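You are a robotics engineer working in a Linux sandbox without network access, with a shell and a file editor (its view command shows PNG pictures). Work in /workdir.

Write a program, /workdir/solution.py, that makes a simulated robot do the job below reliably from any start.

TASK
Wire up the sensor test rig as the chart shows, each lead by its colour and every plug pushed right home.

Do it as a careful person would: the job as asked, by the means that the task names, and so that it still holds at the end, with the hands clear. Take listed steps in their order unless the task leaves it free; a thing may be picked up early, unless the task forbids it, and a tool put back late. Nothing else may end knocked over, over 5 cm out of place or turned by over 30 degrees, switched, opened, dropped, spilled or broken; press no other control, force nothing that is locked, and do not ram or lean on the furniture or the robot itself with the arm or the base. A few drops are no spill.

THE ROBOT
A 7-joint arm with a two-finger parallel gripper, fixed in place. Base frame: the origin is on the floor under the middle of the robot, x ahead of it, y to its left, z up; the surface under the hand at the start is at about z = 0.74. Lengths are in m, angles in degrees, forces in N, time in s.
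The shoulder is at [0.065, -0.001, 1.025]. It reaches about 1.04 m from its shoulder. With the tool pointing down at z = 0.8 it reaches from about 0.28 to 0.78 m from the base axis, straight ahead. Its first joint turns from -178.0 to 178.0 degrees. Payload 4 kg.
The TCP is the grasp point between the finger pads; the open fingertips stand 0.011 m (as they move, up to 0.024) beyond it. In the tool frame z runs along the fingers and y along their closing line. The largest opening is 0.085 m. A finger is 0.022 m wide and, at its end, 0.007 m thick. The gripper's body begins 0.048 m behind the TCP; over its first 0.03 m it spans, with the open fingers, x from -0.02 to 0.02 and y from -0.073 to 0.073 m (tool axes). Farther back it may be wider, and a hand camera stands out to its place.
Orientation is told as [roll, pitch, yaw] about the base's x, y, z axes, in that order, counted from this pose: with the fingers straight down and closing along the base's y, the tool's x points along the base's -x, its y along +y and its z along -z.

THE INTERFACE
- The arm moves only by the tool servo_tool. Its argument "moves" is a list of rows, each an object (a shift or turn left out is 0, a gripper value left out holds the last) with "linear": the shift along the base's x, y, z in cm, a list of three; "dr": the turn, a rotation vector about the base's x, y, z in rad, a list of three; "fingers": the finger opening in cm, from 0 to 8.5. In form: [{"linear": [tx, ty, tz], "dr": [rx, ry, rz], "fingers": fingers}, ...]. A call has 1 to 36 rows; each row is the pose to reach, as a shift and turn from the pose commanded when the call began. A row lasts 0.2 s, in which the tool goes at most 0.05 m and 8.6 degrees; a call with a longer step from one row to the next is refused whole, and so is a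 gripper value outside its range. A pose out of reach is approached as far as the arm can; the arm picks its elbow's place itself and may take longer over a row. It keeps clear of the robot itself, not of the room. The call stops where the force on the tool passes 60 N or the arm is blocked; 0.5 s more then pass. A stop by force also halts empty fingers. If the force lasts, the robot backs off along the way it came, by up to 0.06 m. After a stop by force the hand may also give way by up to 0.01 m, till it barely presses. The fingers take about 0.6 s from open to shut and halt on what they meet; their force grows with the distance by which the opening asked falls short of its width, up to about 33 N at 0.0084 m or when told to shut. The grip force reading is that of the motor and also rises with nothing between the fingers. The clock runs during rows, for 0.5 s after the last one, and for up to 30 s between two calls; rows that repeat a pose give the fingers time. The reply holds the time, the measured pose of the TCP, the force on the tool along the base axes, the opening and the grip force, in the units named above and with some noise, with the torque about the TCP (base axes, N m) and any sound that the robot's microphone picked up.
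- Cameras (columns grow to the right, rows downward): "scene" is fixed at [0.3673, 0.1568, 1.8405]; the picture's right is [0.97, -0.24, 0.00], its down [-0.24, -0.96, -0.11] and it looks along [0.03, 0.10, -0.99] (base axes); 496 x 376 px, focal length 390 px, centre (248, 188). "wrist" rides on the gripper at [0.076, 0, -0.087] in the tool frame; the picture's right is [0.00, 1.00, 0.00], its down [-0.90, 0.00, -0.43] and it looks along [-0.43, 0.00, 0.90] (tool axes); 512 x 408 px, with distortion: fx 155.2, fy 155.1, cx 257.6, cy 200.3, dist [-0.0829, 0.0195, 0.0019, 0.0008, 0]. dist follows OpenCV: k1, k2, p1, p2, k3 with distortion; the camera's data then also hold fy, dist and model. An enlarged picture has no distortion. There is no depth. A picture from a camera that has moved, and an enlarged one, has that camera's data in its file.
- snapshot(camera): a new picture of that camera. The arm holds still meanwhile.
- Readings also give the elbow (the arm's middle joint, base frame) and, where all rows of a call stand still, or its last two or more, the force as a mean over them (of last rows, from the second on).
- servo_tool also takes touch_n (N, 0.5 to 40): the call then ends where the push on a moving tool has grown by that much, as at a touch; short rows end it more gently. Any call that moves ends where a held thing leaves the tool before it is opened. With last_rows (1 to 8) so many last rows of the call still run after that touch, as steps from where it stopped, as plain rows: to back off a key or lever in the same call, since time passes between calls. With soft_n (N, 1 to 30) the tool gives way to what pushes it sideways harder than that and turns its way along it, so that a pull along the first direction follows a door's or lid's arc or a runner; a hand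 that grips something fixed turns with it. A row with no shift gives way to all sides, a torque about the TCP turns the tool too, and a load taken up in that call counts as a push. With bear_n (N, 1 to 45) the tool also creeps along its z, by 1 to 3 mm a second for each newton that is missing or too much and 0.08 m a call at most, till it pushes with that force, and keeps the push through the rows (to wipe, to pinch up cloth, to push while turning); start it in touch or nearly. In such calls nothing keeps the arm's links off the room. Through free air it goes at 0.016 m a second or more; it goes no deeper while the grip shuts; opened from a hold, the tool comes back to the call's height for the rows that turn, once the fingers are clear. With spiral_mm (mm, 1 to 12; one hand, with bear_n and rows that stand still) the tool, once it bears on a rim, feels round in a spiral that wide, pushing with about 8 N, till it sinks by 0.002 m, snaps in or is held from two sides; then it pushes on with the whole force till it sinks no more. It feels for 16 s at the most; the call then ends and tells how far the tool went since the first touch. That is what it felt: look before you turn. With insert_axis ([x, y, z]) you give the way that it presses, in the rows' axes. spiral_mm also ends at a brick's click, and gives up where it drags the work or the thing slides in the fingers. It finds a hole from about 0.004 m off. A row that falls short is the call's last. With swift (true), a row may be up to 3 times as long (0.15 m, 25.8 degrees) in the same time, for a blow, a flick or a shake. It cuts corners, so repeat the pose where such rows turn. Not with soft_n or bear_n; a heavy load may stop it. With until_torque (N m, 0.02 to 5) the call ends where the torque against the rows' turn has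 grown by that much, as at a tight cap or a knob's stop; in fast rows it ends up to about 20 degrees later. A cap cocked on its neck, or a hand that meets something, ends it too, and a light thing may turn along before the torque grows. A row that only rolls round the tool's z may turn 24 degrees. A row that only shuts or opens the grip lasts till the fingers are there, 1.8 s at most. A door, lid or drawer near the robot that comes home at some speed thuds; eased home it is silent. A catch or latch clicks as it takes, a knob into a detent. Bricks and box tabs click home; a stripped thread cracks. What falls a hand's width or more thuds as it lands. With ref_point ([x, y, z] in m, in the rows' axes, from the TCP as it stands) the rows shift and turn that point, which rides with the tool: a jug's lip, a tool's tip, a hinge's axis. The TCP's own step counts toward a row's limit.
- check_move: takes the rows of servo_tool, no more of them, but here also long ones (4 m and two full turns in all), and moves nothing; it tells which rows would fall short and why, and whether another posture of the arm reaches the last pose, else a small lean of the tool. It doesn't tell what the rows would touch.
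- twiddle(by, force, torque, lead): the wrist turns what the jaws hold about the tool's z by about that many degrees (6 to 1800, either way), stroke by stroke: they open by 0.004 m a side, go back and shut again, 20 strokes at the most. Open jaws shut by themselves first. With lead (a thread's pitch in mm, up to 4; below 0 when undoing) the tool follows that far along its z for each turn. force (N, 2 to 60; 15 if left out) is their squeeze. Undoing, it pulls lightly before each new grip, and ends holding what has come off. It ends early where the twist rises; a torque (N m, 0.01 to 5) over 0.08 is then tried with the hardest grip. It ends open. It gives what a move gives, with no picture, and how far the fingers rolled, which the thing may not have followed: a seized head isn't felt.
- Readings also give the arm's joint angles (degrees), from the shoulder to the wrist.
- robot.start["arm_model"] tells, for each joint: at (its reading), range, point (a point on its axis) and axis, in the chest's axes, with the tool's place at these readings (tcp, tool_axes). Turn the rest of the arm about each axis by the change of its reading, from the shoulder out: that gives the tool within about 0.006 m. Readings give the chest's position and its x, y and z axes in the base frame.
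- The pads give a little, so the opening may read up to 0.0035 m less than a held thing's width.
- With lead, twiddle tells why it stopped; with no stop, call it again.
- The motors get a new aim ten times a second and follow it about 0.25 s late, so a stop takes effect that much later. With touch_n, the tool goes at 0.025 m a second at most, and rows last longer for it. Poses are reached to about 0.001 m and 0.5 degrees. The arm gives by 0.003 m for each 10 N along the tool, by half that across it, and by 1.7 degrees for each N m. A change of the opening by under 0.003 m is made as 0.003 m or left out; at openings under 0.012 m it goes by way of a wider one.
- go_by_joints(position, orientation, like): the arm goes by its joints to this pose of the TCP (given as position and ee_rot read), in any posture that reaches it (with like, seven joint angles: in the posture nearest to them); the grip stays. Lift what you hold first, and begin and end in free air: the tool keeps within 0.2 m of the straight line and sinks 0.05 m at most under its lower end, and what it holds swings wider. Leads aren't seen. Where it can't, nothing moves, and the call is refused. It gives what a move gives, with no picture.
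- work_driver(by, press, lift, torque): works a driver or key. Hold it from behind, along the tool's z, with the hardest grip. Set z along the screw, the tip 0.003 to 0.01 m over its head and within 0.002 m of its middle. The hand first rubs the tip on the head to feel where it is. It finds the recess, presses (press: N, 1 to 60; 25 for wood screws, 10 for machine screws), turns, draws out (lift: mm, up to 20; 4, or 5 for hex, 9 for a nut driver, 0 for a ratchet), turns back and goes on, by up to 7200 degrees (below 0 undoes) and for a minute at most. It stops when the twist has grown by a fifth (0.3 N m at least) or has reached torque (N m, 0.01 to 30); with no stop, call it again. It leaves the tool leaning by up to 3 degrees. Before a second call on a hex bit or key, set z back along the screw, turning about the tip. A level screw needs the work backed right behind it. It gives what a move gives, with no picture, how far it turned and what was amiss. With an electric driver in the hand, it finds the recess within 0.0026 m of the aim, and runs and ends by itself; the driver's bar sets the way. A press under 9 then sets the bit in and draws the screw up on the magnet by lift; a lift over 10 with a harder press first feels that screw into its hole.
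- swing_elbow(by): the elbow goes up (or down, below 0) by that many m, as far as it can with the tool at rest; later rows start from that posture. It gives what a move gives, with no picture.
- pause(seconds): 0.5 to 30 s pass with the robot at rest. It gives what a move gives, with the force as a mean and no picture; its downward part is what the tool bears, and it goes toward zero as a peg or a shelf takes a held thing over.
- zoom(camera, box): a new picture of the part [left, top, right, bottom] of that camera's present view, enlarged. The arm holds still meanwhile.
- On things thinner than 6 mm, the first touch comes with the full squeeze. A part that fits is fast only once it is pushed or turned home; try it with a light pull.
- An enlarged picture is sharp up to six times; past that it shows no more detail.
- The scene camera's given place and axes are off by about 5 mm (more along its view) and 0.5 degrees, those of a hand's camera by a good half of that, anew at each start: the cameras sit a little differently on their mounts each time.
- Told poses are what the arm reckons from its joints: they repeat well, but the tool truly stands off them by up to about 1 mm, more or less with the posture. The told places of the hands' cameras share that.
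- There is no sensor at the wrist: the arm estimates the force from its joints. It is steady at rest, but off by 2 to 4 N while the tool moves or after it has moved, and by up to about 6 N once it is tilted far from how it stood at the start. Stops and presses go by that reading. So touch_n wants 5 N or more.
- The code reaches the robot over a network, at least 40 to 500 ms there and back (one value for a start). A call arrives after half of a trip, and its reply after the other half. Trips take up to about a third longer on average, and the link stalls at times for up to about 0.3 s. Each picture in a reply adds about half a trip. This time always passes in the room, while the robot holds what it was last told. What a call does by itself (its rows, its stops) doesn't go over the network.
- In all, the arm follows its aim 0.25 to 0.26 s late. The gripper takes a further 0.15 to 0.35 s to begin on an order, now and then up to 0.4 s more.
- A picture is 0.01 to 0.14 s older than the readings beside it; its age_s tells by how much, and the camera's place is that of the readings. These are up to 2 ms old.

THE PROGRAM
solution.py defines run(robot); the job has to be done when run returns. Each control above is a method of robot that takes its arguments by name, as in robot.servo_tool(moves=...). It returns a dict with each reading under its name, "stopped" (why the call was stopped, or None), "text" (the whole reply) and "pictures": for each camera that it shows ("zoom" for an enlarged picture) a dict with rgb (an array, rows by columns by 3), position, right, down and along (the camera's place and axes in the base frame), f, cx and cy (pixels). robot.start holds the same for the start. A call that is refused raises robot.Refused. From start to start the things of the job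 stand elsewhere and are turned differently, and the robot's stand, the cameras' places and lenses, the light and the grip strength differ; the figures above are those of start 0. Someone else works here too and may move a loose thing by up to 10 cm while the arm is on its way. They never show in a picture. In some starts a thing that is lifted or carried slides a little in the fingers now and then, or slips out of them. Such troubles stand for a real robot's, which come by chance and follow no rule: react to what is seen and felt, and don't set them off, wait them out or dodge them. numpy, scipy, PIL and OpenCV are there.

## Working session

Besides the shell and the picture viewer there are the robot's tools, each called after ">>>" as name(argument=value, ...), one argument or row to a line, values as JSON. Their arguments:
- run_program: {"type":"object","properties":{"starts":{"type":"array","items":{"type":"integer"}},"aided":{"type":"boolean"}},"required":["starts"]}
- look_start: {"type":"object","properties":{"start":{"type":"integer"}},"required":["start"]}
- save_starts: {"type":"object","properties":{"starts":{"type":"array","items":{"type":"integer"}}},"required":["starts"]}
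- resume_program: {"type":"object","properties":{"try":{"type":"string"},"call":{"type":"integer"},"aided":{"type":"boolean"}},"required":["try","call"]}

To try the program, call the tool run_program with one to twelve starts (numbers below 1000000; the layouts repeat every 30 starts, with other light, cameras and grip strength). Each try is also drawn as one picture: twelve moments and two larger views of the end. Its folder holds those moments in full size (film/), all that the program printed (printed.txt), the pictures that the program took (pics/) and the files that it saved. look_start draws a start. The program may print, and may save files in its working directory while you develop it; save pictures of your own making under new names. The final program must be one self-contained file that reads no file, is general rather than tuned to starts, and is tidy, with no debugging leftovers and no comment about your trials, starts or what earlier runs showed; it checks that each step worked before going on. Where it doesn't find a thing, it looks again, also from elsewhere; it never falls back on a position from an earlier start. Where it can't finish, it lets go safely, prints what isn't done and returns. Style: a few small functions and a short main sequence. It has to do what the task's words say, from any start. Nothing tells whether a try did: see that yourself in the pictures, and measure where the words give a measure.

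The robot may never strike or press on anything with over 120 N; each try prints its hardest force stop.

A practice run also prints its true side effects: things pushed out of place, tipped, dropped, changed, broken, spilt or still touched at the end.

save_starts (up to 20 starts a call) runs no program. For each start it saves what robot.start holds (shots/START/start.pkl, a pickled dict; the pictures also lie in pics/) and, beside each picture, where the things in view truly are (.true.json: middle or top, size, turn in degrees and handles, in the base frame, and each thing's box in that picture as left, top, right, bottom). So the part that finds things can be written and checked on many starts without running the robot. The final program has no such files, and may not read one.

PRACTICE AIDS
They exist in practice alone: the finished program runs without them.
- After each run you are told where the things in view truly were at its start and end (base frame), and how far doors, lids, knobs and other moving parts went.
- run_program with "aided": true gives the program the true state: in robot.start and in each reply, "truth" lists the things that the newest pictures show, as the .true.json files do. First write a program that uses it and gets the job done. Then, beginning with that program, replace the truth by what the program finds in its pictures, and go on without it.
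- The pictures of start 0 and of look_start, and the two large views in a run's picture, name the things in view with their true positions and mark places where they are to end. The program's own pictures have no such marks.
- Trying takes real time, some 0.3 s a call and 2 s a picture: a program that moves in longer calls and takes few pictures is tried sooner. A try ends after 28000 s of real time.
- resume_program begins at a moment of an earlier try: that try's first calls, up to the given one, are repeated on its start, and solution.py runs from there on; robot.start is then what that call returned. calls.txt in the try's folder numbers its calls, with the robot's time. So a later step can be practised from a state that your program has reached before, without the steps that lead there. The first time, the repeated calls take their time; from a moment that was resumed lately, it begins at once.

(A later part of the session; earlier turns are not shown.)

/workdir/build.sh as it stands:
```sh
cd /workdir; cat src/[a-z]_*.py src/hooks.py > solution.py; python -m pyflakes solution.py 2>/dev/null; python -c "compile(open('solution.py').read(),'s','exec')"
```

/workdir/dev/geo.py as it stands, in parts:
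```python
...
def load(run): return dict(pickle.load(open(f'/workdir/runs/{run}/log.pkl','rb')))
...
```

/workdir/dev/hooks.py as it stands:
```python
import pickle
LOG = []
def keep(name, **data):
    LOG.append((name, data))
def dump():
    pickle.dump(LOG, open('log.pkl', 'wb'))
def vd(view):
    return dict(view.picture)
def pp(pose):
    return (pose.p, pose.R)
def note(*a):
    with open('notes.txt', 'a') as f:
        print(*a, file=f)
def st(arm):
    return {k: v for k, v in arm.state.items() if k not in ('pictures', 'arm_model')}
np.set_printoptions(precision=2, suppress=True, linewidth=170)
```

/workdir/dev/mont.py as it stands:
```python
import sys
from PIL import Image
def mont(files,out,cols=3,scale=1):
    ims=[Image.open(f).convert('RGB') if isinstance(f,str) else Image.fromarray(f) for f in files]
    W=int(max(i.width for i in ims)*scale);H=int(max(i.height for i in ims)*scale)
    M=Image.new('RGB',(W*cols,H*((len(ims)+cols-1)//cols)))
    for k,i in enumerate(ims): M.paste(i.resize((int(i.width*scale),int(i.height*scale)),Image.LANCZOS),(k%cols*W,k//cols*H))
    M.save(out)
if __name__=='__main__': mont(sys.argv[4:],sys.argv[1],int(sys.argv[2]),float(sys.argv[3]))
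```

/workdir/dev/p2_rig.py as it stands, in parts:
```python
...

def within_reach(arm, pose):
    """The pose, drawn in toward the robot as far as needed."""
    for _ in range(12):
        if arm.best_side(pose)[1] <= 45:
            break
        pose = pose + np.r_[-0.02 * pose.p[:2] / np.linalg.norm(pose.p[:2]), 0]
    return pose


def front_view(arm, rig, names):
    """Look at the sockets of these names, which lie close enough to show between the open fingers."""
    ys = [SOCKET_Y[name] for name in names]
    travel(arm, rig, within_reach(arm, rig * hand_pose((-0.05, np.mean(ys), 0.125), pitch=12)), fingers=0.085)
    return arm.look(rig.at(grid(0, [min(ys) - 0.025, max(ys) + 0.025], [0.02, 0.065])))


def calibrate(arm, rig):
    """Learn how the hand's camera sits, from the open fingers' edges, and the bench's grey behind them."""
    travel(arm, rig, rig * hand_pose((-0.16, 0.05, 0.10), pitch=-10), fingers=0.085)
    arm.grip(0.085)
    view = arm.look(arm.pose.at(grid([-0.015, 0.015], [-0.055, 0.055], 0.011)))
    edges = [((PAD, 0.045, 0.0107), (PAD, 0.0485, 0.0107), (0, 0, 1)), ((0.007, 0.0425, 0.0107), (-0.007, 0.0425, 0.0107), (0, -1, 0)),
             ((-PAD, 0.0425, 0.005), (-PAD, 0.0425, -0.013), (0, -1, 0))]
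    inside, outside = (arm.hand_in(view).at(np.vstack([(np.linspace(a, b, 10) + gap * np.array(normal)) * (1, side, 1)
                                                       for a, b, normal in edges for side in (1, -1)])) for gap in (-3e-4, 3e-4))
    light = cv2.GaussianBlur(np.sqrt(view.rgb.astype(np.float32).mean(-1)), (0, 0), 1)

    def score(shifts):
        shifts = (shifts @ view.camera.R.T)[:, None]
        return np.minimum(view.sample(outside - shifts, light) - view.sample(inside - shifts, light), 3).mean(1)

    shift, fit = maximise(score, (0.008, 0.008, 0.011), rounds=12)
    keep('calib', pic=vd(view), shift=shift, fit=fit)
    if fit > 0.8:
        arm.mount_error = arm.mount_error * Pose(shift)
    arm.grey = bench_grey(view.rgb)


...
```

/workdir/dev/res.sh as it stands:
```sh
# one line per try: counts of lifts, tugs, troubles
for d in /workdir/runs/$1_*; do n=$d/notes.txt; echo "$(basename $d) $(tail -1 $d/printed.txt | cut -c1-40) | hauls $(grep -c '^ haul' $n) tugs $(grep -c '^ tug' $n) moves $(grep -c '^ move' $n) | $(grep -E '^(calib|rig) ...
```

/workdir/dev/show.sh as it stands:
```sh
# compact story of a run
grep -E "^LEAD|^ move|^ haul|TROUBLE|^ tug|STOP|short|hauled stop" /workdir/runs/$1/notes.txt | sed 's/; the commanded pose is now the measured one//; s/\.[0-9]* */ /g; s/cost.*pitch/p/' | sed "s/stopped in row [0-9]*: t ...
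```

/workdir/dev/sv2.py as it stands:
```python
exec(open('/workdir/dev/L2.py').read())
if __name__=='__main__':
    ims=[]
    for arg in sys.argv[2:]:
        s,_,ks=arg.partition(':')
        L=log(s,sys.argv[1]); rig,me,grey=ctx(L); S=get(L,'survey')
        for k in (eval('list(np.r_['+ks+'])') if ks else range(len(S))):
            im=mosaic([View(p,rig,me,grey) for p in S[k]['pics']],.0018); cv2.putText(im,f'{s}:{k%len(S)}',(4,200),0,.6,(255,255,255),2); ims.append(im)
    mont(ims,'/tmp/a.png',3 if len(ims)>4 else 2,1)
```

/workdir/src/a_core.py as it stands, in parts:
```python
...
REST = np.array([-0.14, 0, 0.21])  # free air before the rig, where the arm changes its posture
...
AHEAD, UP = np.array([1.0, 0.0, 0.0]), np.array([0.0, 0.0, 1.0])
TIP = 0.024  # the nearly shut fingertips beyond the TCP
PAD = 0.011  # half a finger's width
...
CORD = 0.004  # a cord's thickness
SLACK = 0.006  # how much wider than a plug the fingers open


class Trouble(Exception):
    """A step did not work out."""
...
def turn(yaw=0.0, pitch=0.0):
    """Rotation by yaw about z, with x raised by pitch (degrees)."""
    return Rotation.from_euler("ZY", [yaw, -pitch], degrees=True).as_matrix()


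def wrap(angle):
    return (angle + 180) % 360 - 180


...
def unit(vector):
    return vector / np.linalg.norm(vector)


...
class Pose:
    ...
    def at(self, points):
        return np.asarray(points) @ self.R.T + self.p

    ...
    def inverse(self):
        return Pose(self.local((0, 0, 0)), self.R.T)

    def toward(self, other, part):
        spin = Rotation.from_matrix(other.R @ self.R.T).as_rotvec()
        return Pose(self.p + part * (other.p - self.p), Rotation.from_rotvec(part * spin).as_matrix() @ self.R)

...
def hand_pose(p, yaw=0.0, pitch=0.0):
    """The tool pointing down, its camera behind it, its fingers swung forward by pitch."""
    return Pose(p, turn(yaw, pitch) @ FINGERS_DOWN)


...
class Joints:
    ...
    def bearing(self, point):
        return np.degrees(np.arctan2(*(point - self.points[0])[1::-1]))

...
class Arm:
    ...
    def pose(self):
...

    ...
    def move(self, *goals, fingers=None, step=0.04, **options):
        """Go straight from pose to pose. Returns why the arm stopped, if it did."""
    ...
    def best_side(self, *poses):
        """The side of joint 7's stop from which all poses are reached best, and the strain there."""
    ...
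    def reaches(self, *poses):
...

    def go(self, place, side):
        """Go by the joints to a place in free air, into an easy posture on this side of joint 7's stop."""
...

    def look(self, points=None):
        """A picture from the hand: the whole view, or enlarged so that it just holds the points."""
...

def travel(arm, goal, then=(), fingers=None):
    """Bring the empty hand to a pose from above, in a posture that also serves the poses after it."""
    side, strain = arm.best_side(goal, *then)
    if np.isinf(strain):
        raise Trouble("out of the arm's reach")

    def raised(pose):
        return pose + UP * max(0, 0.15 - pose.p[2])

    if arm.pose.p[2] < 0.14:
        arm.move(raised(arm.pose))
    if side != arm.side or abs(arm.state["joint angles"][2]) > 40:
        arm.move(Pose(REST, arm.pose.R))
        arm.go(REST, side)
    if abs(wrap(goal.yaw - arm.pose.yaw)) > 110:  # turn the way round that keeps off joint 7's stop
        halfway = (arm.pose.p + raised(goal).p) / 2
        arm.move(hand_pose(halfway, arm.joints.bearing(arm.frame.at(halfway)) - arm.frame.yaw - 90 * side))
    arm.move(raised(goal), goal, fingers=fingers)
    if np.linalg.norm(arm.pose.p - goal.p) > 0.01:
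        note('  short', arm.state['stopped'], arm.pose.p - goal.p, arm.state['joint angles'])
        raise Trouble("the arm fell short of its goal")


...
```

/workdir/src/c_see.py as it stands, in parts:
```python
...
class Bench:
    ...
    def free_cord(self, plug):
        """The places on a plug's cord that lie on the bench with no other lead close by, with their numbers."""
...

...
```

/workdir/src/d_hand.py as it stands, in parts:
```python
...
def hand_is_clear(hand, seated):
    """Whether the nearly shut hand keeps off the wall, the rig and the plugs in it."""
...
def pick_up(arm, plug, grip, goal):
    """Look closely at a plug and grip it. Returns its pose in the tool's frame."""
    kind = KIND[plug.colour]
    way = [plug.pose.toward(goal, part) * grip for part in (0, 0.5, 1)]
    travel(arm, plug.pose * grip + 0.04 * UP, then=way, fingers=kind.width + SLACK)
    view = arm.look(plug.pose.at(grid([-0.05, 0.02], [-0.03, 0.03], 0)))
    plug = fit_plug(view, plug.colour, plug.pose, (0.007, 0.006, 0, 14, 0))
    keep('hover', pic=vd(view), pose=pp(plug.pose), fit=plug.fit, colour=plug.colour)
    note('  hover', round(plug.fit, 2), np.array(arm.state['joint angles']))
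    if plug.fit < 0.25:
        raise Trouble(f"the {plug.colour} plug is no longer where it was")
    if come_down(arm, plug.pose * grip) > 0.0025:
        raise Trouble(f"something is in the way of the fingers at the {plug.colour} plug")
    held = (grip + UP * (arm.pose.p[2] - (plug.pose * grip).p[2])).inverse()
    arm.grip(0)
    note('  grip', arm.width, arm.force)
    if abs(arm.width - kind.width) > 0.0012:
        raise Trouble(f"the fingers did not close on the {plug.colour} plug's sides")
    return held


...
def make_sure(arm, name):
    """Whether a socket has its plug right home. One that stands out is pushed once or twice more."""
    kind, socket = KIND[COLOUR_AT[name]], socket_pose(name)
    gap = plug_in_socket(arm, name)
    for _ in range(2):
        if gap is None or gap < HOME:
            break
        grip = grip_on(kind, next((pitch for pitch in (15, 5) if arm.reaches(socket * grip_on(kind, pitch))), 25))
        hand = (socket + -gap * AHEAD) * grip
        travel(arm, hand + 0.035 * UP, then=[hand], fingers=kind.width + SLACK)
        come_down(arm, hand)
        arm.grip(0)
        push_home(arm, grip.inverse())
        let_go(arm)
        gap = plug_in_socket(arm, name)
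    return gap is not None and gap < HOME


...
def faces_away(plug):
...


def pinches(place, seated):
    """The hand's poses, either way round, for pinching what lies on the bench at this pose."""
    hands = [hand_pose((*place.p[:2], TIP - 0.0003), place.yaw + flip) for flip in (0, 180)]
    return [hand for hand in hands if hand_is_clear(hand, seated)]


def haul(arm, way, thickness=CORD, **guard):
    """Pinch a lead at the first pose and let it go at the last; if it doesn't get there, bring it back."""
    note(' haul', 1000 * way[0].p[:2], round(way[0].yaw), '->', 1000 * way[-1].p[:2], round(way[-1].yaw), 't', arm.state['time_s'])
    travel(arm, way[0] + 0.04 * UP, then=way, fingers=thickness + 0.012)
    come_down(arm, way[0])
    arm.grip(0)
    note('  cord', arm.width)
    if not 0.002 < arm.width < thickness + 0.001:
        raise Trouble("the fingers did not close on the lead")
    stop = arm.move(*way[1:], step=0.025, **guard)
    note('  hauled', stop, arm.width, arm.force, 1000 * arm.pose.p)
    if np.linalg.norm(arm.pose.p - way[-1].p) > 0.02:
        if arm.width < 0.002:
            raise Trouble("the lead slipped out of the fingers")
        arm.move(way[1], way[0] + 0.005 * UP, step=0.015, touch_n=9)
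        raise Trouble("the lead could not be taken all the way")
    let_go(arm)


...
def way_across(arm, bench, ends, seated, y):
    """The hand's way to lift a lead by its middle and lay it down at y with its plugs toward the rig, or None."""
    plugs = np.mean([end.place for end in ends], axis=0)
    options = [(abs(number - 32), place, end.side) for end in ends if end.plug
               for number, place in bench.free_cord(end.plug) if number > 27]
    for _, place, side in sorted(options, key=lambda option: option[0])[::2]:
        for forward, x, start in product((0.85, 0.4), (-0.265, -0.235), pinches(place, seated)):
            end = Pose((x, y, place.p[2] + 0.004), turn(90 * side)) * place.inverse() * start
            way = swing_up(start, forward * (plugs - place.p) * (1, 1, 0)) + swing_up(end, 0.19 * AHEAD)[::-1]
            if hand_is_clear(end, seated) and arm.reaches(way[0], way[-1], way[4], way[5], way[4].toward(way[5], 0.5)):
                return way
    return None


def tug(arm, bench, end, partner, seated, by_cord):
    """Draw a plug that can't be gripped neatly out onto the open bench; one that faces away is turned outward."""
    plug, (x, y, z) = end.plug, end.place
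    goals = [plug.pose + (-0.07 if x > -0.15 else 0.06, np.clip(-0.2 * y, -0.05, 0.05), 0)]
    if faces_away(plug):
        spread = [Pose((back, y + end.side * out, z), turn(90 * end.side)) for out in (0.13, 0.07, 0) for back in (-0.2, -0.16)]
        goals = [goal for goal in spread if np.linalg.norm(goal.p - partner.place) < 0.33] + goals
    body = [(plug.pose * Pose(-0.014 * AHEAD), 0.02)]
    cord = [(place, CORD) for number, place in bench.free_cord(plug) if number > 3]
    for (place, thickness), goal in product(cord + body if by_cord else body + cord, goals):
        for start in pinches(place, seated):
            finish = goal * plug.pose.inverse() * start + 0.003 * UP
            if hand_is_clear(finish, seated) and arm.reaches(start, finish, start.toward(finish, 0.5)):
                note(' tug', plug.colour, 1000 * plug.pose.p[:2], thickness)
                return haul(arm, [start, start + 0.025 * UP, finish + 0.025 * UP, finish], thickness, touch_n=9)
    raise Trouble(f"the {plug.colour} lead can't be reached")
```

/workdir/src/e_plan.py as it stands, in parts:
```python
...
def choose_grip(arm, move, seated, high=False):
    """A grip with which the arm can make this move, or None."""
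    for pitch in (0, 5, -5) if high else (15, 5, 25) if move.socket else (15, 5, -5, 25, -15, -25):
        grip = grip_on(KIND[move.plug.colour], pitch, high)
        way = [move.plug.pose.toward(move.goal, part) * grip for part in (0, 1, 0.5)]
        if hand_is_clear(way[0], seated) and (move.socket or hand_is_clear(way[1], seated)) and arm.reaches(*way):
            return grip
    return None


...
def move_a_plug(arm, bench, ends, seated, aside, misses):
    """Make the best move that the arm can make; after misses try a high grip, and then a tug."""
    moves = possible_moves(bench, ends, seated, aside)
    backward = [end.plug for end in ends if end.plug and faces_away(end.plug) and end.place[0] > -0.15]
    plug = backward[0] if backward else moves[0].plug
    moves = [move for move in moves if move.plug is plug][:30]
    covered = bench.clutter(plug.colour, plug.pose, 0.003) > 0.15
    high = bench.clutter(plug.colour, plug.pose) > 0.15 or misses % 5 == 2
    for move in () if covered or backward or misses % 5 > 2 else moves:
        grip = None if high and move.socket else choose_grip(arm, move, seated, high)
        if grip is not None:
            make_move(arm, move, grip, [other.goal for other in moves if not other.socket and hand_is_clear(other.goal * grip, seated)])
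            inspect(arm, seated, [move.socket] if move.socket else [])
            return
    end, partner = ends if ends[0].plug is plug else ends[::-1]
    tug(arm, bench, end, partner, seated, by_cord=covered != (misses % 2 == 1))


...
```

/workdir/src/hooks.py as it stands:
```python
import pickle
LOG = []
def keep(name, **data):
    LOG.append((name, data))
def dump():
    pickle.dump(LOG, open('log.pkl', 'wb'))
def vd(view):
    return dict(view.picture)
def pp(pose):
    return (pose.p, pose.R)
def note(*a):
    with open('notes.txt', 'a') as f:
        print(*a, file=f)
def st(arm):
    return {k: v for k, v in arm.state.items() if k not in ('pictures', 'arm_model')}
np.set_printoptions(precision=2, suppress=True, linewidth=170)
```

View /tmp/a.png

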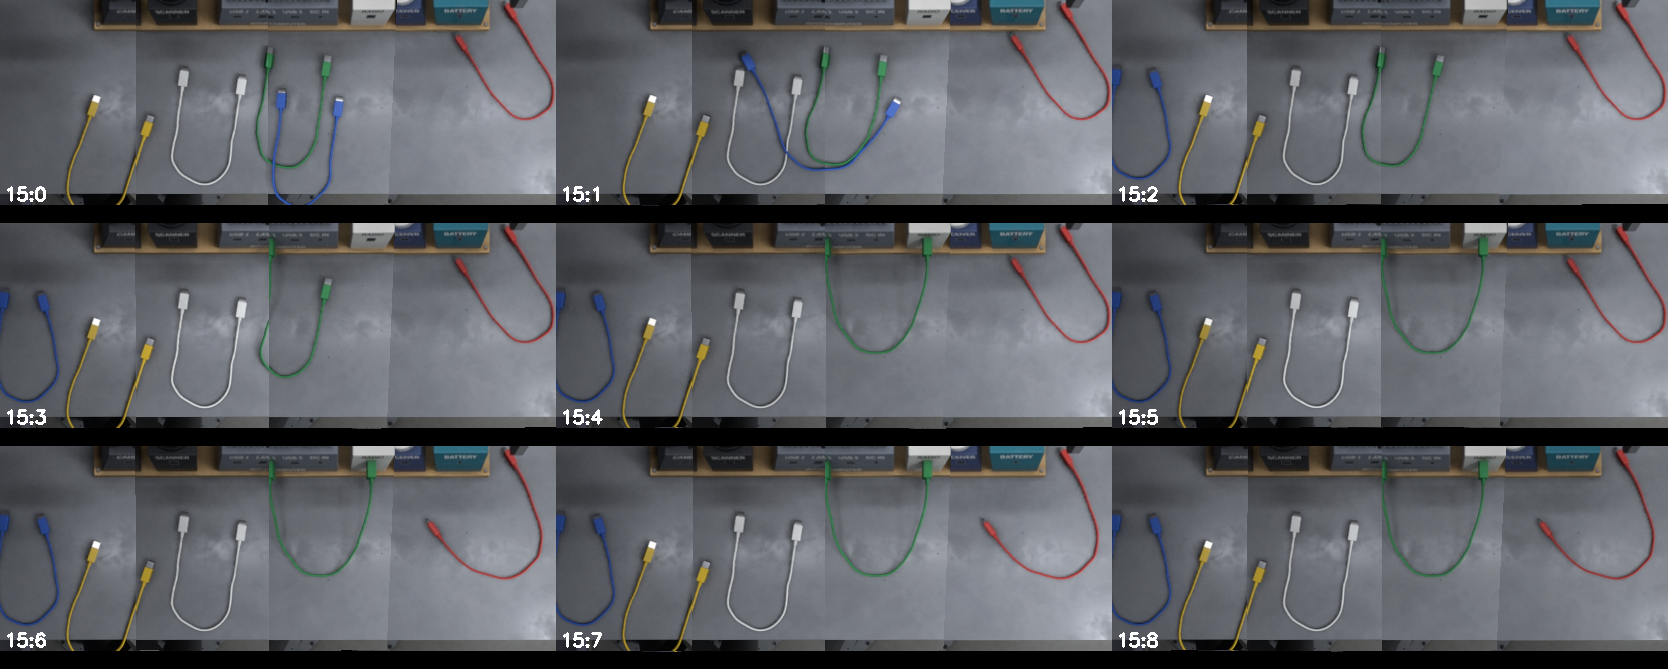

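View /workdir/runs/023_start15/film.png

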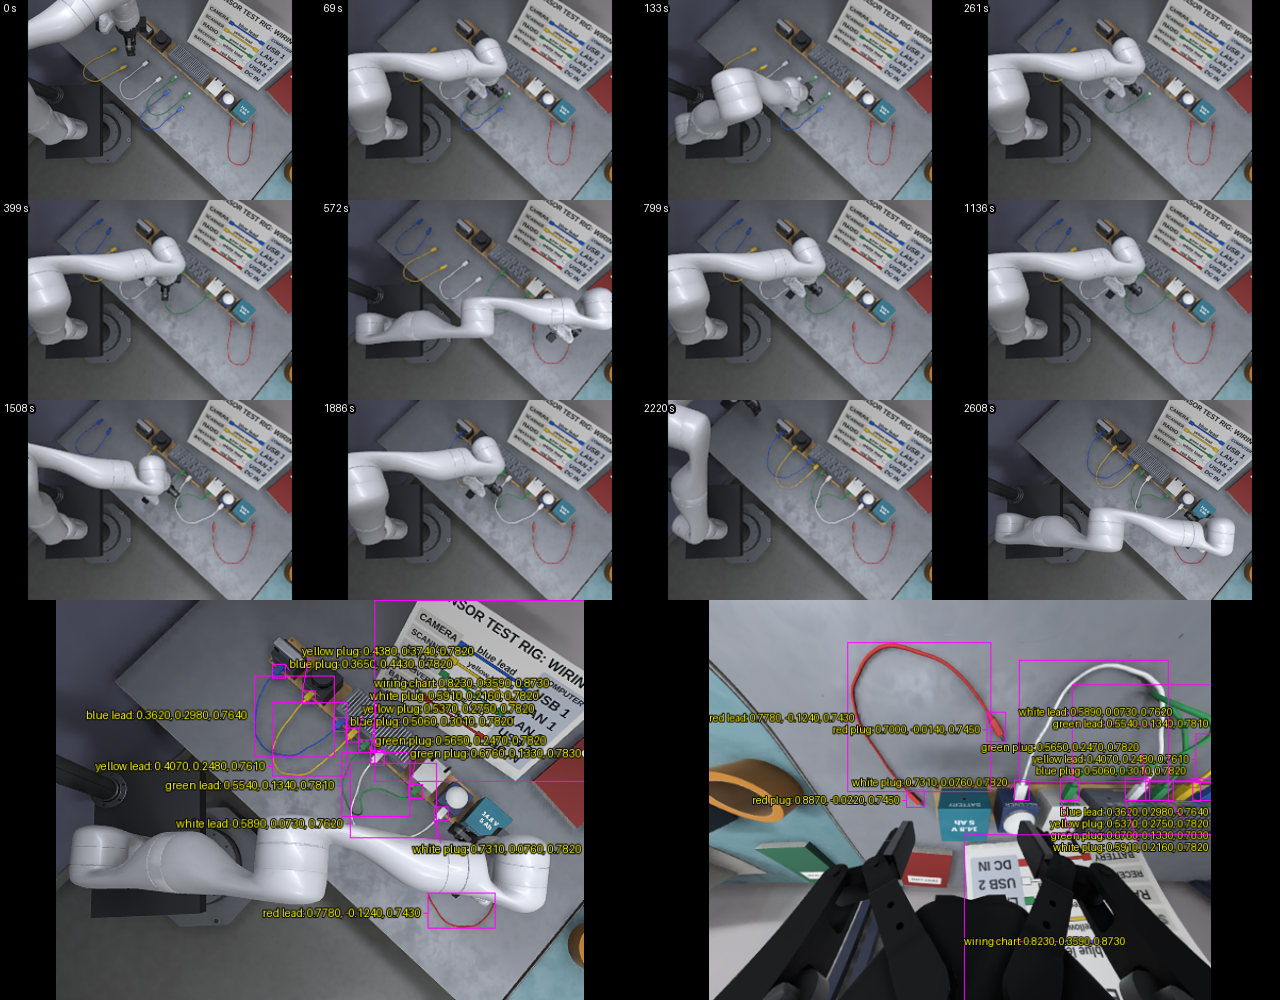

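```bash
cd /workdir; python dev/sv2.py 023 15:22:31; cat dev/L2.py; grep -n "white" runs/023_start15/notes.txt | grep -v "^above" | head -20 | cut -c1-200
```

```text
import pickle,numpy as np,cv2,sys,glob,time
sys.path.insert(0,'/workdir/dev')
from mont import mont
for _f in sorted(glob.glob('/workdir/src/[a-z]_*.py')): exec(compile(open(_f).read(),_f,'exec'))
exec(open('/workdir/src/hooks.py').read())
def note(*a): pass
def log(s,run): return pickle.load(open(f'/workdir/runs/{run}_start{s}/log.pkl','rb'))
def get(L,n): return [d for k,d in L if k==n]
def ctx(L):
    r=get(L,'rig')[0]; return Pose(r['p'],r['R']),Pose(r['me']),r['grey']
def mosaic(views,cell=.0015):
    P=grid(np.arange(-.35,.05,cell),np.arange(-.5,.5,cell),.005); out=np.zeros(P.shape,np.uint8); near=np.full(P.shape[:2],9.)
    for v in views:
        far=np.linalg.norm(P-v.camera.p,axis=-1); b=(far<near)&v.shows(P); near[b]=far[b]; out[b]=v.sample(P)[b]
    return out[::-1,::-1].copy()
COL=dict(blue=(0,80,255),yellow=(255,220,0),green=(0,200,0),white=(255,255,255),red=(255,0,0))
def mapim(B): return np.clip(sum(B.maps[c][...,None]*COL[c] for c in COL),0,255).astype(np.uint8)[:420,130:-130][::-1,::-1].copy()
6:above {'green': {'blue'}} 4 4 ('blue', 'green', 'red', 'white', 'yellow')
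15:above {'white': {'blue'}} 4 4 ('blue', 'green', 'red', 'white', 'yellow')
22:above {} 0 0 ('green', 'red', 'white', 'yellow', 'blue')
43:above {} 0 0 ('red', 'white', 'yellow', 'blue')
50:above {} 0 0 ('red', 'white', 'yellow', 'blue')
58:above {} 0 0 ('red', 'white', 'yellow', 'blue')
64:above {} 0 0 ('red', 'white', 'yellow', 'blue')
70:above {} 0 0 ('red', 'white', 'yellow', 'blue')
76:above {} 0 0 ('red', 'white', 'yellow', 'blue')
82:above {} 0 0 ('red', 'white', 'yellow', 'blue')
88:above {} 0 0 ('red', 'white', 'yellow', 'blue')
94:above {} 0 0 ('red', 'white', 'yellow', 'blue')
100:above {} 0 0 ('red', 'white', 'yellow', 'blue')
106:above {} 0 0 ('red', 'white', 'yellow', 'blue')
112:above {} 0 0 ('red', 'white', 'yellow', 'blue')
118:above {} 0 0 ('red', 'white', 'yellow', 'blue')
124:above {} 0 0 ('red', 'white', 'yellow', 'blue')
130:above {} 0 0 ('red', 'white', 'yellow', 'blue')
136:above {} 0 0 ('red', 'white', 'yellow', 'blue')
142:above {} 0 0 ('red', 'white', 'yellow', 'blue')
```

View /tmp/a.png

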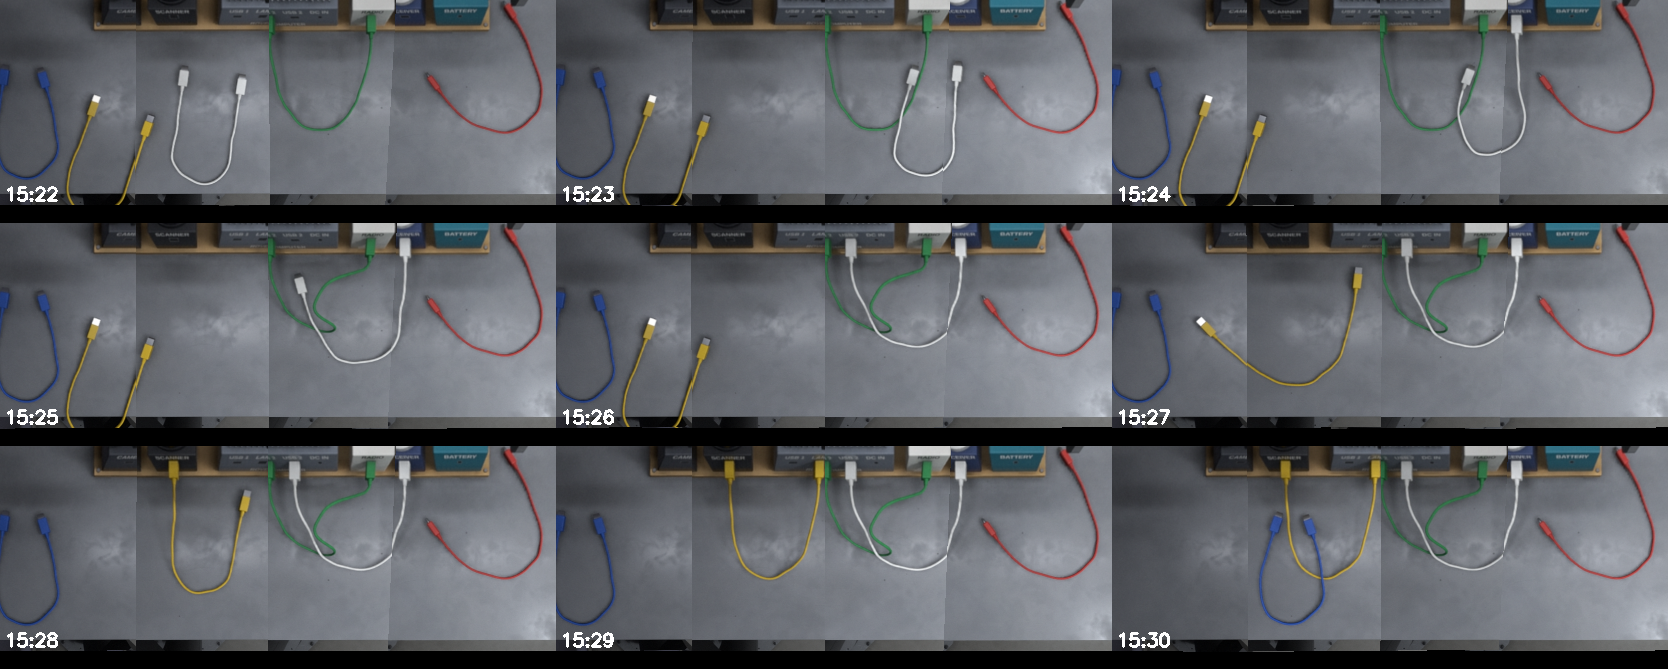

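```bash
cd /workdir; ls shots; python - <<'E'
import json,glob,numpy as np
for s in range(20):
    f=glob.glob(f'/workdir/shots/{s}/pics/*scene*.true.json')
    if not f: continue
    T=json.load(open(f[0])); T=T if isinstance(T,list) else T.get('things',T)
    r=[(t['name'][0],np.hypot(*(np.array(t.get('middle',t.get('top'))[:2])-(0.065,0)))) for t in T if 'plug' in t['name']]
    l=[(t['name'][0],np.hypot(*(np.array(t.get('middle',t.get('top'))[:2])-(0.065,0)))) for t in T if 'lead' in t['name']]
    print(s,len(r),'plugs max %.3f min %.3f'%(max(x[1] for x in r),min(x[1] for x in r)),'leads max %.3f min %.3f'%(max(x[1] for x in l),min(x[1] for x in l)))
E
```

```text
0
1
10
11
12
13
14
15
16
17
18
19
2
3
4
5
6
7
8
9Traceback (most recent call last):
  File "<stdin>", line 6, in <module>
TypeError: 'NoneType' object is not subscriptable
```

```bash
cd /workdir; head -c 700 shots/15/pics/*scene*.true.json; echo; cat dev/t18.py | head -30
```

```text
{"time_s": 0.0, "things": [{"name": "blue lead", "centre": [0.425, 0.048, 0.744], "corners": [[0.395, -0.012, 0.742], [0.529, 0.062, 0.744], [0.468, 0.144, 0.744], [0.357, 0.041, 0.744]], "top_z": 0.746, "box": [211, 180, 279, 243]}, {"name": "blue plug", "centre": [0.484, 0.157, 0.744], "size": [0.016, 0.009, 0.046], "yaw": -50.0, "tilt": 90, "foot_top_z": [0.74, 0.749], "box": [253, 167, 268, 181]}, {"name": "blue plug", "centre": [0.546, 0.075, 0.744], "size": [0.016, 0.009, 0.046], "yaw": -54.0, "tilt": 90, "foot_top_z": [0.74, 0.749], "box": [278, 199, 294, 212]}, {"name": "yellow lead", "centre": [0.154, 0.29, 0.743], "corners": [[0.124, 0.233, 0.741], [0.26, 0.284, 0.746], [0.215, 0.3
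exec(open('/workdir/dev/L2.py').read())
from collections import defaultdict
old=likeness
def lit(view,colour):
    im=old(view,colour)
    if colour=='white': return im
    b=cv2.GaussianBlur(view.rgb.max(-1),(0,0),0.7).astype(np.float32)
    top=np.percentile(b[im>0.8],75) if (im>0.8).any() else 255
    return im*ramp(b/top,0.15,0.55)
R=defaultdict(list); W=[]
for run,s in (('011',0),('011',2),('013',1),('013',3),('013',5),('013',13),('013',2)):
    L=log(s,run); rig,me,grey=ctx(L); seen=set()
    for d in get(L,'seated'):
        v=View(d['pic'],rig,me,grey); near=v.camera.p[2]<0.2; key=(d['socket'],near)
        o=[]
        for f in (old,lit):
            if key in seen and not (not near and d is get(L,'seated')[-1]): continue
            likeness=f; p=fit_plug(v,COLOUR_AT[d['socket']],socket_pose(d['socket'])+-0.003*AHEAD,(0.006,0.002,0,4,0)); o+=[p.fit,p.pose.p[0]*1e3]
        if o and o[0]>0.1: R[key].append(o); seen.add(key)
    likeness=old
    for d in [d for d in get(L,'inhand') if d['colour']=='white'][:5]:
        v=View(d['pic'],rig,me,grey); g=Pose(*d['guess']); p=fit_plug(v,'white',g,(0,0,0.005,0,0),held=True); W.append(f"{g.local(p.pose.p)[2]*1e3:.1f}")
for k in sorted(R):
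    a=np.array(R[k]); print(k,len(a),'old fit %.2f-%.2f x %.1f..%.1f'%(a[:,0].min(),a[:,0].max(),a[:,1].min(),a[:,1].max()),'| lit fit %.2f-%.2f x %.1f..%.1f'%(a[:,2].min(),a[:,2].max(),a[:,3].min(),a[:,3].max()))
print(' '.join(W))
```

```bash
cd /workdir; python - <<'E'
import json,glob,numpy as np
for s in range(20):
    f=glob.glob(f'/workdir/shots/{s}/pics/*scene*.true.json')
    T=json.load(open(f[0]))['things']
    r=[np.hypot(*(np.array(t['centre'][:2])-(0.065,0))) for t in T if 'plug' in t['name']]
    l=[np.hypot(*(np.array(t['centre'][:2])-(0.065,0))) for t in T if 'lead' in t['name']]
    print(s,len(r),'plugs max %.3f min %.3f'%(max(r),min(r)),'leads max %.3f min %.3f'%(max(l),min(l)))
E
```

```text
0 10 plugs max 0.728 min 0.444 leads max 0.629 min 0.389
1 10 plugs max 0.715 min 0.433 leads max 0.600 min 0.318
2 10 plugs max 0.743 min 0.403 leads max 0.620 min 0.350
3 10 plugs max 0.592 min 0.385 leads max 0.517 min 0.277
4 10 plugs max 0.647 min 0.479 leads max 0.545 min 0.405
5 10 plugs max 0.734 min 0.342 leads max 0.641 min 0.245
6 10 plugs max 0.678 min 0.511 leads max 0.567 min 0.398
7 10 plugs max 0.682 min 0.451 leads max 0.619 min 0.360
8 10 plugs max 0.598 min 0.431 leads max 0.477 min 0.330
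9 10 plugs max 0.651 min 0.372 leads max 0.528 min 0.368
10 10 plugs max 0.560 min 0.412 leads max 0.444 min 0.302
11 10 plugs max 0.699 min 0.386 leads max 0.576 min 0.318
12 10 plugs max 0.732 min 0.453 leads max 0.630 min 0.351
13 10 plugs max 0.649 min 0.419 leads max 0.528 min 0.385
14 10 plugs max 0.493 min 0.313 leads max 0.383 min 0.252
15 10 plugs max 0.822 min 0.363 leads max 0.756 min 0.303
16 10 plugs max 0.677 min 0.353 leads max 0.591 min 0.249
17 10 plugs max 0.571 min 0.321 leads max 0.446 min 0.225
18 10 plugs max 0.660 min 0.493 leads max 0.535 min 0.396
19 10 plugs max 0.589 min 0.374 leads max 0.528 min 0.325
```

```bash
cd /workdir; python - <<'E'
import re
p='src/a_core.py'; s=open(p).read()
old=s[s.index('def travel('):]
new='''def within_reach(arm, pose):
    """A pose in free air, shifted toward the middle of the bench if the arm doesn't reach it."""
    inward = unit((REST - pose.p) * (1, 1, 0) + 1e-6)
    nearer = (pose + shift * inward for shift in np.arange(0, 0.25, 0.02))
    return next((other for other in nearer if arm.reaches(other)), pose)


def travel(arm, goal, then=(), fingers=None):
    """Bring the empty hand to a pose from above, in a posture that also serves the poses after it."""
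    side, strain = arm.best_side(goal, *then)
    if np.isinf(strain):
        raise Trouble("out of the arm's reach")

    def raised(pose):
        return within_reach(arm, pose + UP * max(0, 0.15 - pose.p[2]))

    if arm.pose.p[2] < 0.14:
        arm.move(raised(arm.pose))
    if side != arm.side or abs(arm.state["joint angles"][2]) > 40:
        arm.move(Pose(REST, arm.pose.R))
        arm.go(REST, side)
    if abs(wrap(goal.yaw - arm.pose.yaw)) > 110:  # turn the way round that keeps off joint 7's stop
        halfway = (arm.pose.p + raised(goal).p) / 2
        arm.move(hand_pose(halfway, arm.joints.bearing(arm.frame.at(halfway)) - arm.frame.yaw - 90 * side))
    arm.move(raised(goal), goal, fingers=fingers)
    if np.linalg.norm(arm.pose.p - goal.p) > 0.01:
        note('  short', arm.state['stopped'], arm.pose.p - goal.p, arm.state['joint angles'])
        raise Trouble("the arm fell short of its goal")


def look_from(arm, pose, points=None):
    """A picture from a pose high above the bench, or from as near it as the arm comes."""
    travel(arm, within_reach(arm, pose), fingers=0.085)
    return arm.look(points)


'''
s=s.replace(old,new)
s=s.replace('''SLACK = 0.006  # how much wider than a plug the fingers open
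''','''SLACK = 0.006  # how much wider than a plug the fingers open
HOVER = 0.04 * UP  # from a grip to where the hand waits above it
''')
open(p,'w').write(s)

p='src/d_hand.py'; s=open(p).read()
s=s.replace('travel(arm, plug.pose * grip + 0.04 * UP, then=way','travel(arm, way[0] + HOVER, then=way')
s=s.replace('travel(arm, hand + 0.035 * UP, then=[hand]','travel(arm, hand + HOVER, then=[hand]')
s=s.replace('travel(arm, way[0] + 0.04 * UP, then=way','travel(arm, way[0] + HOVER, then=way')
s=s.replace('''def pinches(place, seated):
    """The hand's poses, either way round, for pinching what lies on the bench at this pose."""
    hands = [hand_pose((*place.p[:2], TIP - 0.0003), place.yaw + flip) for flip in (0, 180)]
    return [hand for hand in hands if hand_is_clear(hand, seated)]
''','''def pinches(place, seated, lean=0):
    """The hand's poses, either way round, for pinching what lies on the bench at this pose."""
    tips = (*place.p[:2], PAD * abs(np.sin(np.radians(lean))) - 0.0003)
    hands = [hand_pose(tips, place.yaw + flip, lean) * Pose((0, 0, -TIP)) for flip in (0, 180)]
    return [hand for hand in hands if hand_is_clear(hand, seated)]


def can_haul(arm, way, seated):
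    before, after = way[len(way) // 2 - 1], way[len(way) // 2]
    return hand_is_clear(way[-1], seated) and arm.reaches(before, after, before.toward(after, 0.5), way[0] + HOVER, *way)
''')
s=s.replace('''            if hand_is_clear(end, seated) and arm.reaches(way[0], way[-1], way[4], way[5], way[4].toward(way[5], 0.5)):
''','''            if can_haul(arm, way, seated):
''')
old=s[s.index('def tug('):]
new='''def tug(arm, bench, end, partner, seated, by_cord, misses):
    """Draw a plug that can't be gripped neatly out onto the open bench; one that faces away is turned outward."""
    plug, (x, y, z) = end.plug, end.place
    goals = [plug.pose + (-0.07 if x > -0.15 else 0.06, np.clip(-0.2 * y, -0.05, 0.05), 0)]
    if faces_away(plug):
        spread = [Pose((back, y + end.side * out, z), turn(90 * end.side)) for out in (0.13, 0.07, 0) for back in (-0.2, -0.16)]
        goals = [goal for goal in spread if np.linalg.norm(goal.p - partner.place) < 0.33] + goals
    body = [(plug.pose * Pose(-0.014 * AHEAD), 0.02)]
    cord = [(place, CORD) for number, place in bench.free_cord(plug) if number > 3 + misses]
    for lean, (place, thickness), goal in product((0, 25, -25), cord + body if by_cord else body + cord, goals):
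        for start in pinches(place, seated, lean):
            finish = goal * plug.pose.inverse() * start + 0.003 * UP
            way = [start, start + 0.025 * UP, finish + 0.025 * UP, finish]
            if can_haul(arm, way, seated):
                note(' tug', plug.colour, 1000 * plug.pose.p[:2], thickness, lean)
                return haul(arm, way, thickness, touch_n=9)
    raise Trouble(f"the {plug.colour} lead can't be reached")


'''
s=s.replace(old,new)
open(p,'w').write(s)

p='src/e_plan.py'; s=open(p).read()
s=s.replace('''        if hand_is_clear(way[0], seated) and (move.socket or hand_is_clear(way[1], seated)) and arm.reaches(*way):
''','''        clear = hand_is_clear(way[0], seated) and (move.socket or hand_is_clear(way[1], seated))
        if clear and arm.reaches(way[0] + HOVER, *way):
''')
s=s.replace('by_cord=covered != (misses % 2 == 1))','covered != (misses % 2 == 1), misses)')
open(p,'w').write(s)
E
sh build.sh
```

```text
(no output)
```

>>> run_program(
  starts=[15,16],
  aided=true,
)

```text
start 15: the program ran to its end; ended at 1750 s after 587 calls; force stops 0; side effects: none; picture: runs/024_start15/film.png
truly, at the start (base frame, m): blue lead middle [0.425, 0.048, 0.744]; blue plug middle [0.484, 0.157, 0.744], turned -50.0 degrees; blue plug middle [0.546, 0.075, 0.744], turned -54.0 degrees; yellow lead middle [0.154, 0.29, 0.743]; yellow plug middle [0.235, 0.387, 0.746], turned -64.0 degrees; yellow plug middle [0.28, 0.293, 0.746], turned -64.0 degrees; green lead middle [0.458, 0.114, 0.743]; green plug middle [0.52, 0.224, 0.746], turned -53.0 degrees; green plug middle [0.582, 0.14, 0.746], turned -54.0 degrees; white lead middle [0.327, 0.2, 0.743]; white plug middle [0.387, 0.309, 0.744], turned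 -53.0 degrees; white plug middle [0.449, 0.226, 0.744], turned -53.0 degrees; red lead middle [0.811, -0.121, 0.743]; red plug middle [0.785, 0.001, 0.745], turned -13.0 degrees; red plug middle [0.887, -0.022, 0.745], turned -13.0 degrees
truly, at the end (base frame, m): blue lead middle [0.363, 0.298, 0.764]; blue plug middle [0.365, 0.443, 0.782], turned -45.0 degrees; blue plug middle [0.506, 0.301, 0.782], turned -45.0 degrees; yellow lead middle [0.407, 0.248, 0.761]; yellow plug middle [0.438, 0.374, 0.782], turned -45.0 degrees; yellow plug middle [0.537, 0.275, 0.782], turned -45.0 degrees; green lead middle [0.551, 0.123, 0.775]; green plug middle [0.565, 0.247, 0.782], turned -45.0 degrees; green plug middle [0.676, 0.133, 0.782], turned -49.0 degrees; white lead middle [0.589, 0.072, 0.762]; white plug middle [0.591, 0.216, 0.782], turned -45.0 degrees; white plug middle [0.731, 0.076, 0.782], turned -46.0 degrees; red lead middle [0.632, 0.042, 0.767]; red plug middle [0.62, 0.188, 0.782], turned -45.0 degrees; red plug middle [0.793, 0.015, 0.782], turned -46.0 degrees; wiring chart middle [0.823, 0.359, 0.873], turned -39.0 degrees
All ten plugs are home.

start 16: the program ran to its end; ended at 1696 s after 501 calls; force stops 0; side effects: none; picture: runs/024_start16/film.png
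truly, at the start (base frame, m): blue lead middle [0.521, 0.01, 0.743]; blue plug middle [0.564, 0.126, 0.744], turned -45.0 degrees; blue plug middle [0.637, 0.053, 0.744], turned -45.0 degrees; yellow lead middle [0.189, 0.327, 0.743]; yellow plug middle [0.246, 0.44, 0.746], turned -51.0 degrees; yellow plug middle [0.311, 0.359, 0.746], turned -51.0 degrees; green lead middle [0.377, 0.144, 0.743]; green plug middle [0.424, 0.261, 0.746], turned -46.0 degrees; green plug middle [0.495, 0.185, 0.746], turned -46.0 degrees; white lead middle [0.281, 0.124, 0.742]; white plug middle [0.321, 0.243, 0.744], turned -43.0 degrees; white plug middle [0.395, 0.17, 0.744], turned -42.0 degrees; red lead middle [0.643, -0.121, 0.743]; red plug middle [0.649, 0.003, 0.745], turned -28.0 degrees; red plug middle [0.741, -0.045, 0.745], turned -28.0 degrees
truly, at the end (base frame, m): blue lead middle [0.327, 0.335, 0.761]; blue plug middle [0.329, 0.478, 0.782], turned -45.0 degrees; blue plug middle [0.471, 0.336, 0.782], turned -45.0 degrees; yellow lead middle [0.371, 0.284, 0.761]; yellow plug middle [0.402, 0.409, 0.782], turned -45.0 degrees; yellow plug middle [0.501, 0.31, 0.782], turned -45.0 degrees; green lead middle [0.51, 0.147, 0.761]; green plug middle [0.53, 0.282, 0.782], turned -45.0 degrees; green plug middle [0.643, 0.169, 0.782], turned -45.0 degrees; white lead middle [0.553, 0.108, 0.763]; white plug middle [0.556, 0.252, 0.783], turned -45.0 degrees; white plug middle [0.696, 0.112, 0.783], turned -45.0 degrees; red lead middle [0.603, 0.069, 0.761]; red plug middle [0.584, 0.223, 0.782], turned -45.0 degrees; red plug middle [0.757, 0.05, 0.782], turned -45.0 degrees; parcel tape roll middle [1.025, -0.205, 0.764], turned 135.0 degrees
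All ten plugs are home.
```

```bash
cd /workdir; sh dev/res.sh 024; sh dev/show.sh 024_start15 | cut -c1-200; python dev/sv2.py 024 15:6:18
```

```text
024_start15 All ten plugs are home. | hauls 5 tugs 2 moves 16 | 1.963 10  z 740.17 |  1 the plug could not be carried all the way; 1 the plug slipped out of the fingers;
024_start16 All ten plugs are home. | hauls 3 tugs 0 moves 14 | 2.022 10  z 740.21 | 
      1 
      1 LEAD blue True 0  | move blue [-117 -8 ] -5 -> [-45 160 ] p 15 t 104  |
      1 LEAD blue True 0  | haul [-246 59 ] 54 -> [-265 460 ] 90 t 197  |
      1 LEAD green False None | move green [-47 13 ] -10 -> LAN 2 p 15 t 268  |
      1 LEAD green False None | move green [-62 -90 ] -15 -> RADIO p 15 t 345  |  STOP stopped in row 3: it sank and bears again, or is held from two sides [-0 -0 0 ] 373  |
      1 LEAD red False -0  | tug red [ -16 -324 ] 0 0 | haul [ -63 -352 ] 30 -> [-133 -302 ] 30 t 413  |
      1 LEAD red False -0  | tug red [  40 -412 ] 0 0 | haul [-176 -440 ] -51 -> [-246 -390 ] -51 t 483  |
      1 LEAD red False None | move red [ -98 -286 ] 15 -> [ -45 -200 ] p 15 t 555  |
      1 LEAD red False None | move red [ -18 -423 ] -15 -> BATTERY p 15 t 628  |
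      1 LEAD red False None | move red [ -41 -197 ] 20 -> DC IN p 15 t 713  |
      1 LEAD white False -0  | haul [-278 144 ] 68 -> [-265 -220 ] 90 t 794  |
      1 LEAD white False None | move white [ -99 -232 ] 25 -> RECEIVER p 15 t 868  |
      1 LEAD white False None | move white [ -86 -166 ] -5 -> [-45 -40 ] p 0 t 948  | TROUBLE the plug slipped out of the fingers |
      1 LEAD white False None | move white [ -75 -159 ] 0 -> [-45 -40 ] p 0 t 1023  | TROUBLE the plug could not be carried all the way |
      1 LEAD white False None | move white [ -74 -157 ] 5 -> [-45 -40 ] p 0 t 1102  |
      1 LEAD white False None | move white [-43 -37 ] 20 -> USB 2 p 25 t 1173  |
      1 LEAD yellow False None | move yellow [-169 230 ] -20 -> [-45 60 ] p 15 t 1251  |
      1 LEAD yellow False None | move yellow [-133 334 ] 45 -> SCANNER p 15 t 1311  |
      1 LEAD yellow False None | move yellow [-43 58 ] -15 -> LAN 1 p 15 t 1392  |
      1 LEAD blue False 0  | haul [-272 452 ] 89 -> [-265 180 ] 90 t 1465  |
      1 LEAD blue False None | move blue [-75 152 ] 15 -> USB 1 p 15 t 1533  |
      1 LEAD blue False None | move blue [-70 204 ] -10 -> CAMERA p 15 t 1609  |
```

View /tmp/a.png

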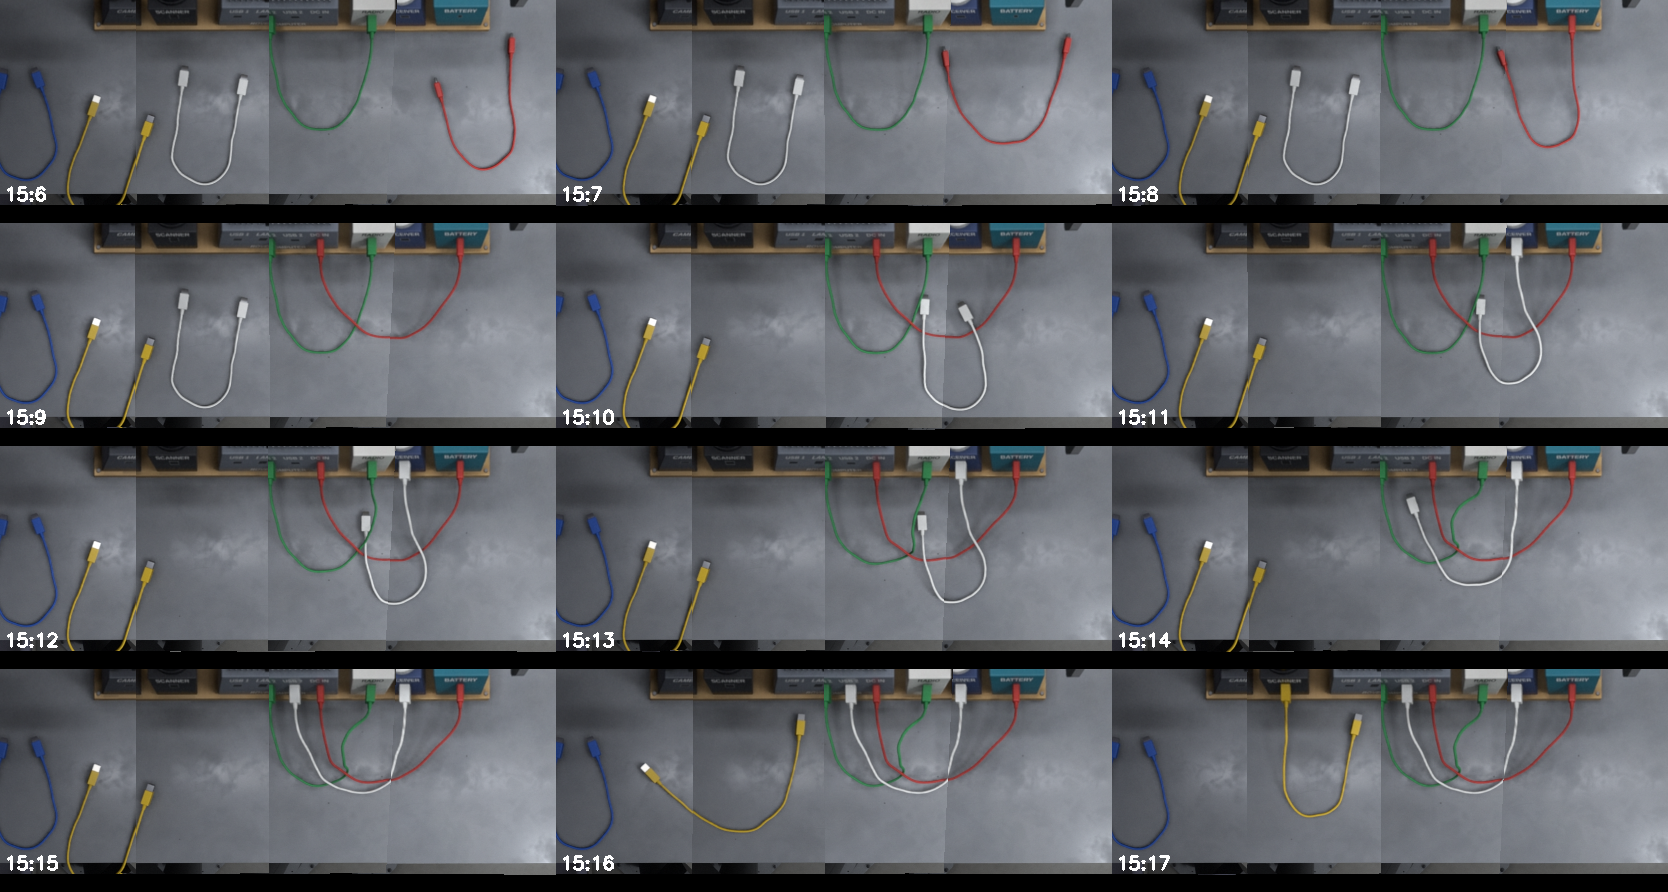

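```bash
cd /workdir; sh dev/res.sh 023 | cut -c1-200; ls -l --time-style=full-iso runs/02[2-4]*/notes.txt runs/02[2-4]*/solution.py | awk '{print $7,$9}' | sort | cut -c1-8,19-
```

```text
023_start10 All ten plugs are home. | hauls 4 tugs 0 moves 15 | 1.967 10  z 739.86 | 
023_start11 All ten plugs are home. | hauls 4 tugs 0 moves 18 | 2.202 10  z 740.63 |  1 the fingers did not close on the white plug's sides; 1 the plug did not go into its socket;
023_start12 All ten plugs are home. | hauls 4 tugs 0 moves 14 | 1.942 10  z 738.33 |  1 the plug has slid in the fingers;
023_start14 All ten plugs are home. | hauls 5 tugs 0 moves 12 | 2.158 10  z 740.02 | 
023_start15 Not plugged in: DC IN, BATTERY | hauls 39 tugs 36 moves 11 | 1.976 10  z 740.13 |  34 out of the arm's reach; 1 the arm fell short of its goal;
023_start7 All ten plugs are home. | hauls 4 tugs 0 moves 12 | 1.926 10  z 739.33 |  1 something is in the way of the fingers at the blue plug;
023_start8 All ten plugs are home. | hauls 3 tugs 0 moves 12 | 2.094 10  z 740.69 | 
023_start9 All ten plugs are home. | hauls 2 tugs 0 moves 13 | 1.78 10  z 739.89 | 
14:46:12 runs/022_start0/solution.py
16:20:00 runs/022_start0/notes.txt
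16:25:52 runs/023_start11/solution.py
16:25:52 runs/023_start12/solution.py
16:25:52 runs/023_start7/solution.py
16:25:52 runs/023_start8/solution.py
16:26:10 runs/023_start9/solution.py
16:26:10 runs/023_start15/solution.py
16:26:12 runs/023_start14/solution.py
16:26:12 runs/023_start10/solution.py
16:50:11 runs/023_start9/notes.txt
16:50:16 runs/023_start8/notes.txt
16:53:57 runs/023_start7/notes.txt
16:55:24 runs/023_start14/notes.txt
16:57:51 runs/023_start10/notes.txt
17:00:34 runs/023_start12/notes.txt
17:07:35 runs/023_start11/notes.txt
17:13:06 runs/023_start15/notes.txt
17:19:15 runs/024_start15/solution.py
17:19:16 runs/024_start16/solution.py
17:53:42 runs/024_start16/notes.txt
17:57:41 runs/024_start15/notes.txt
```

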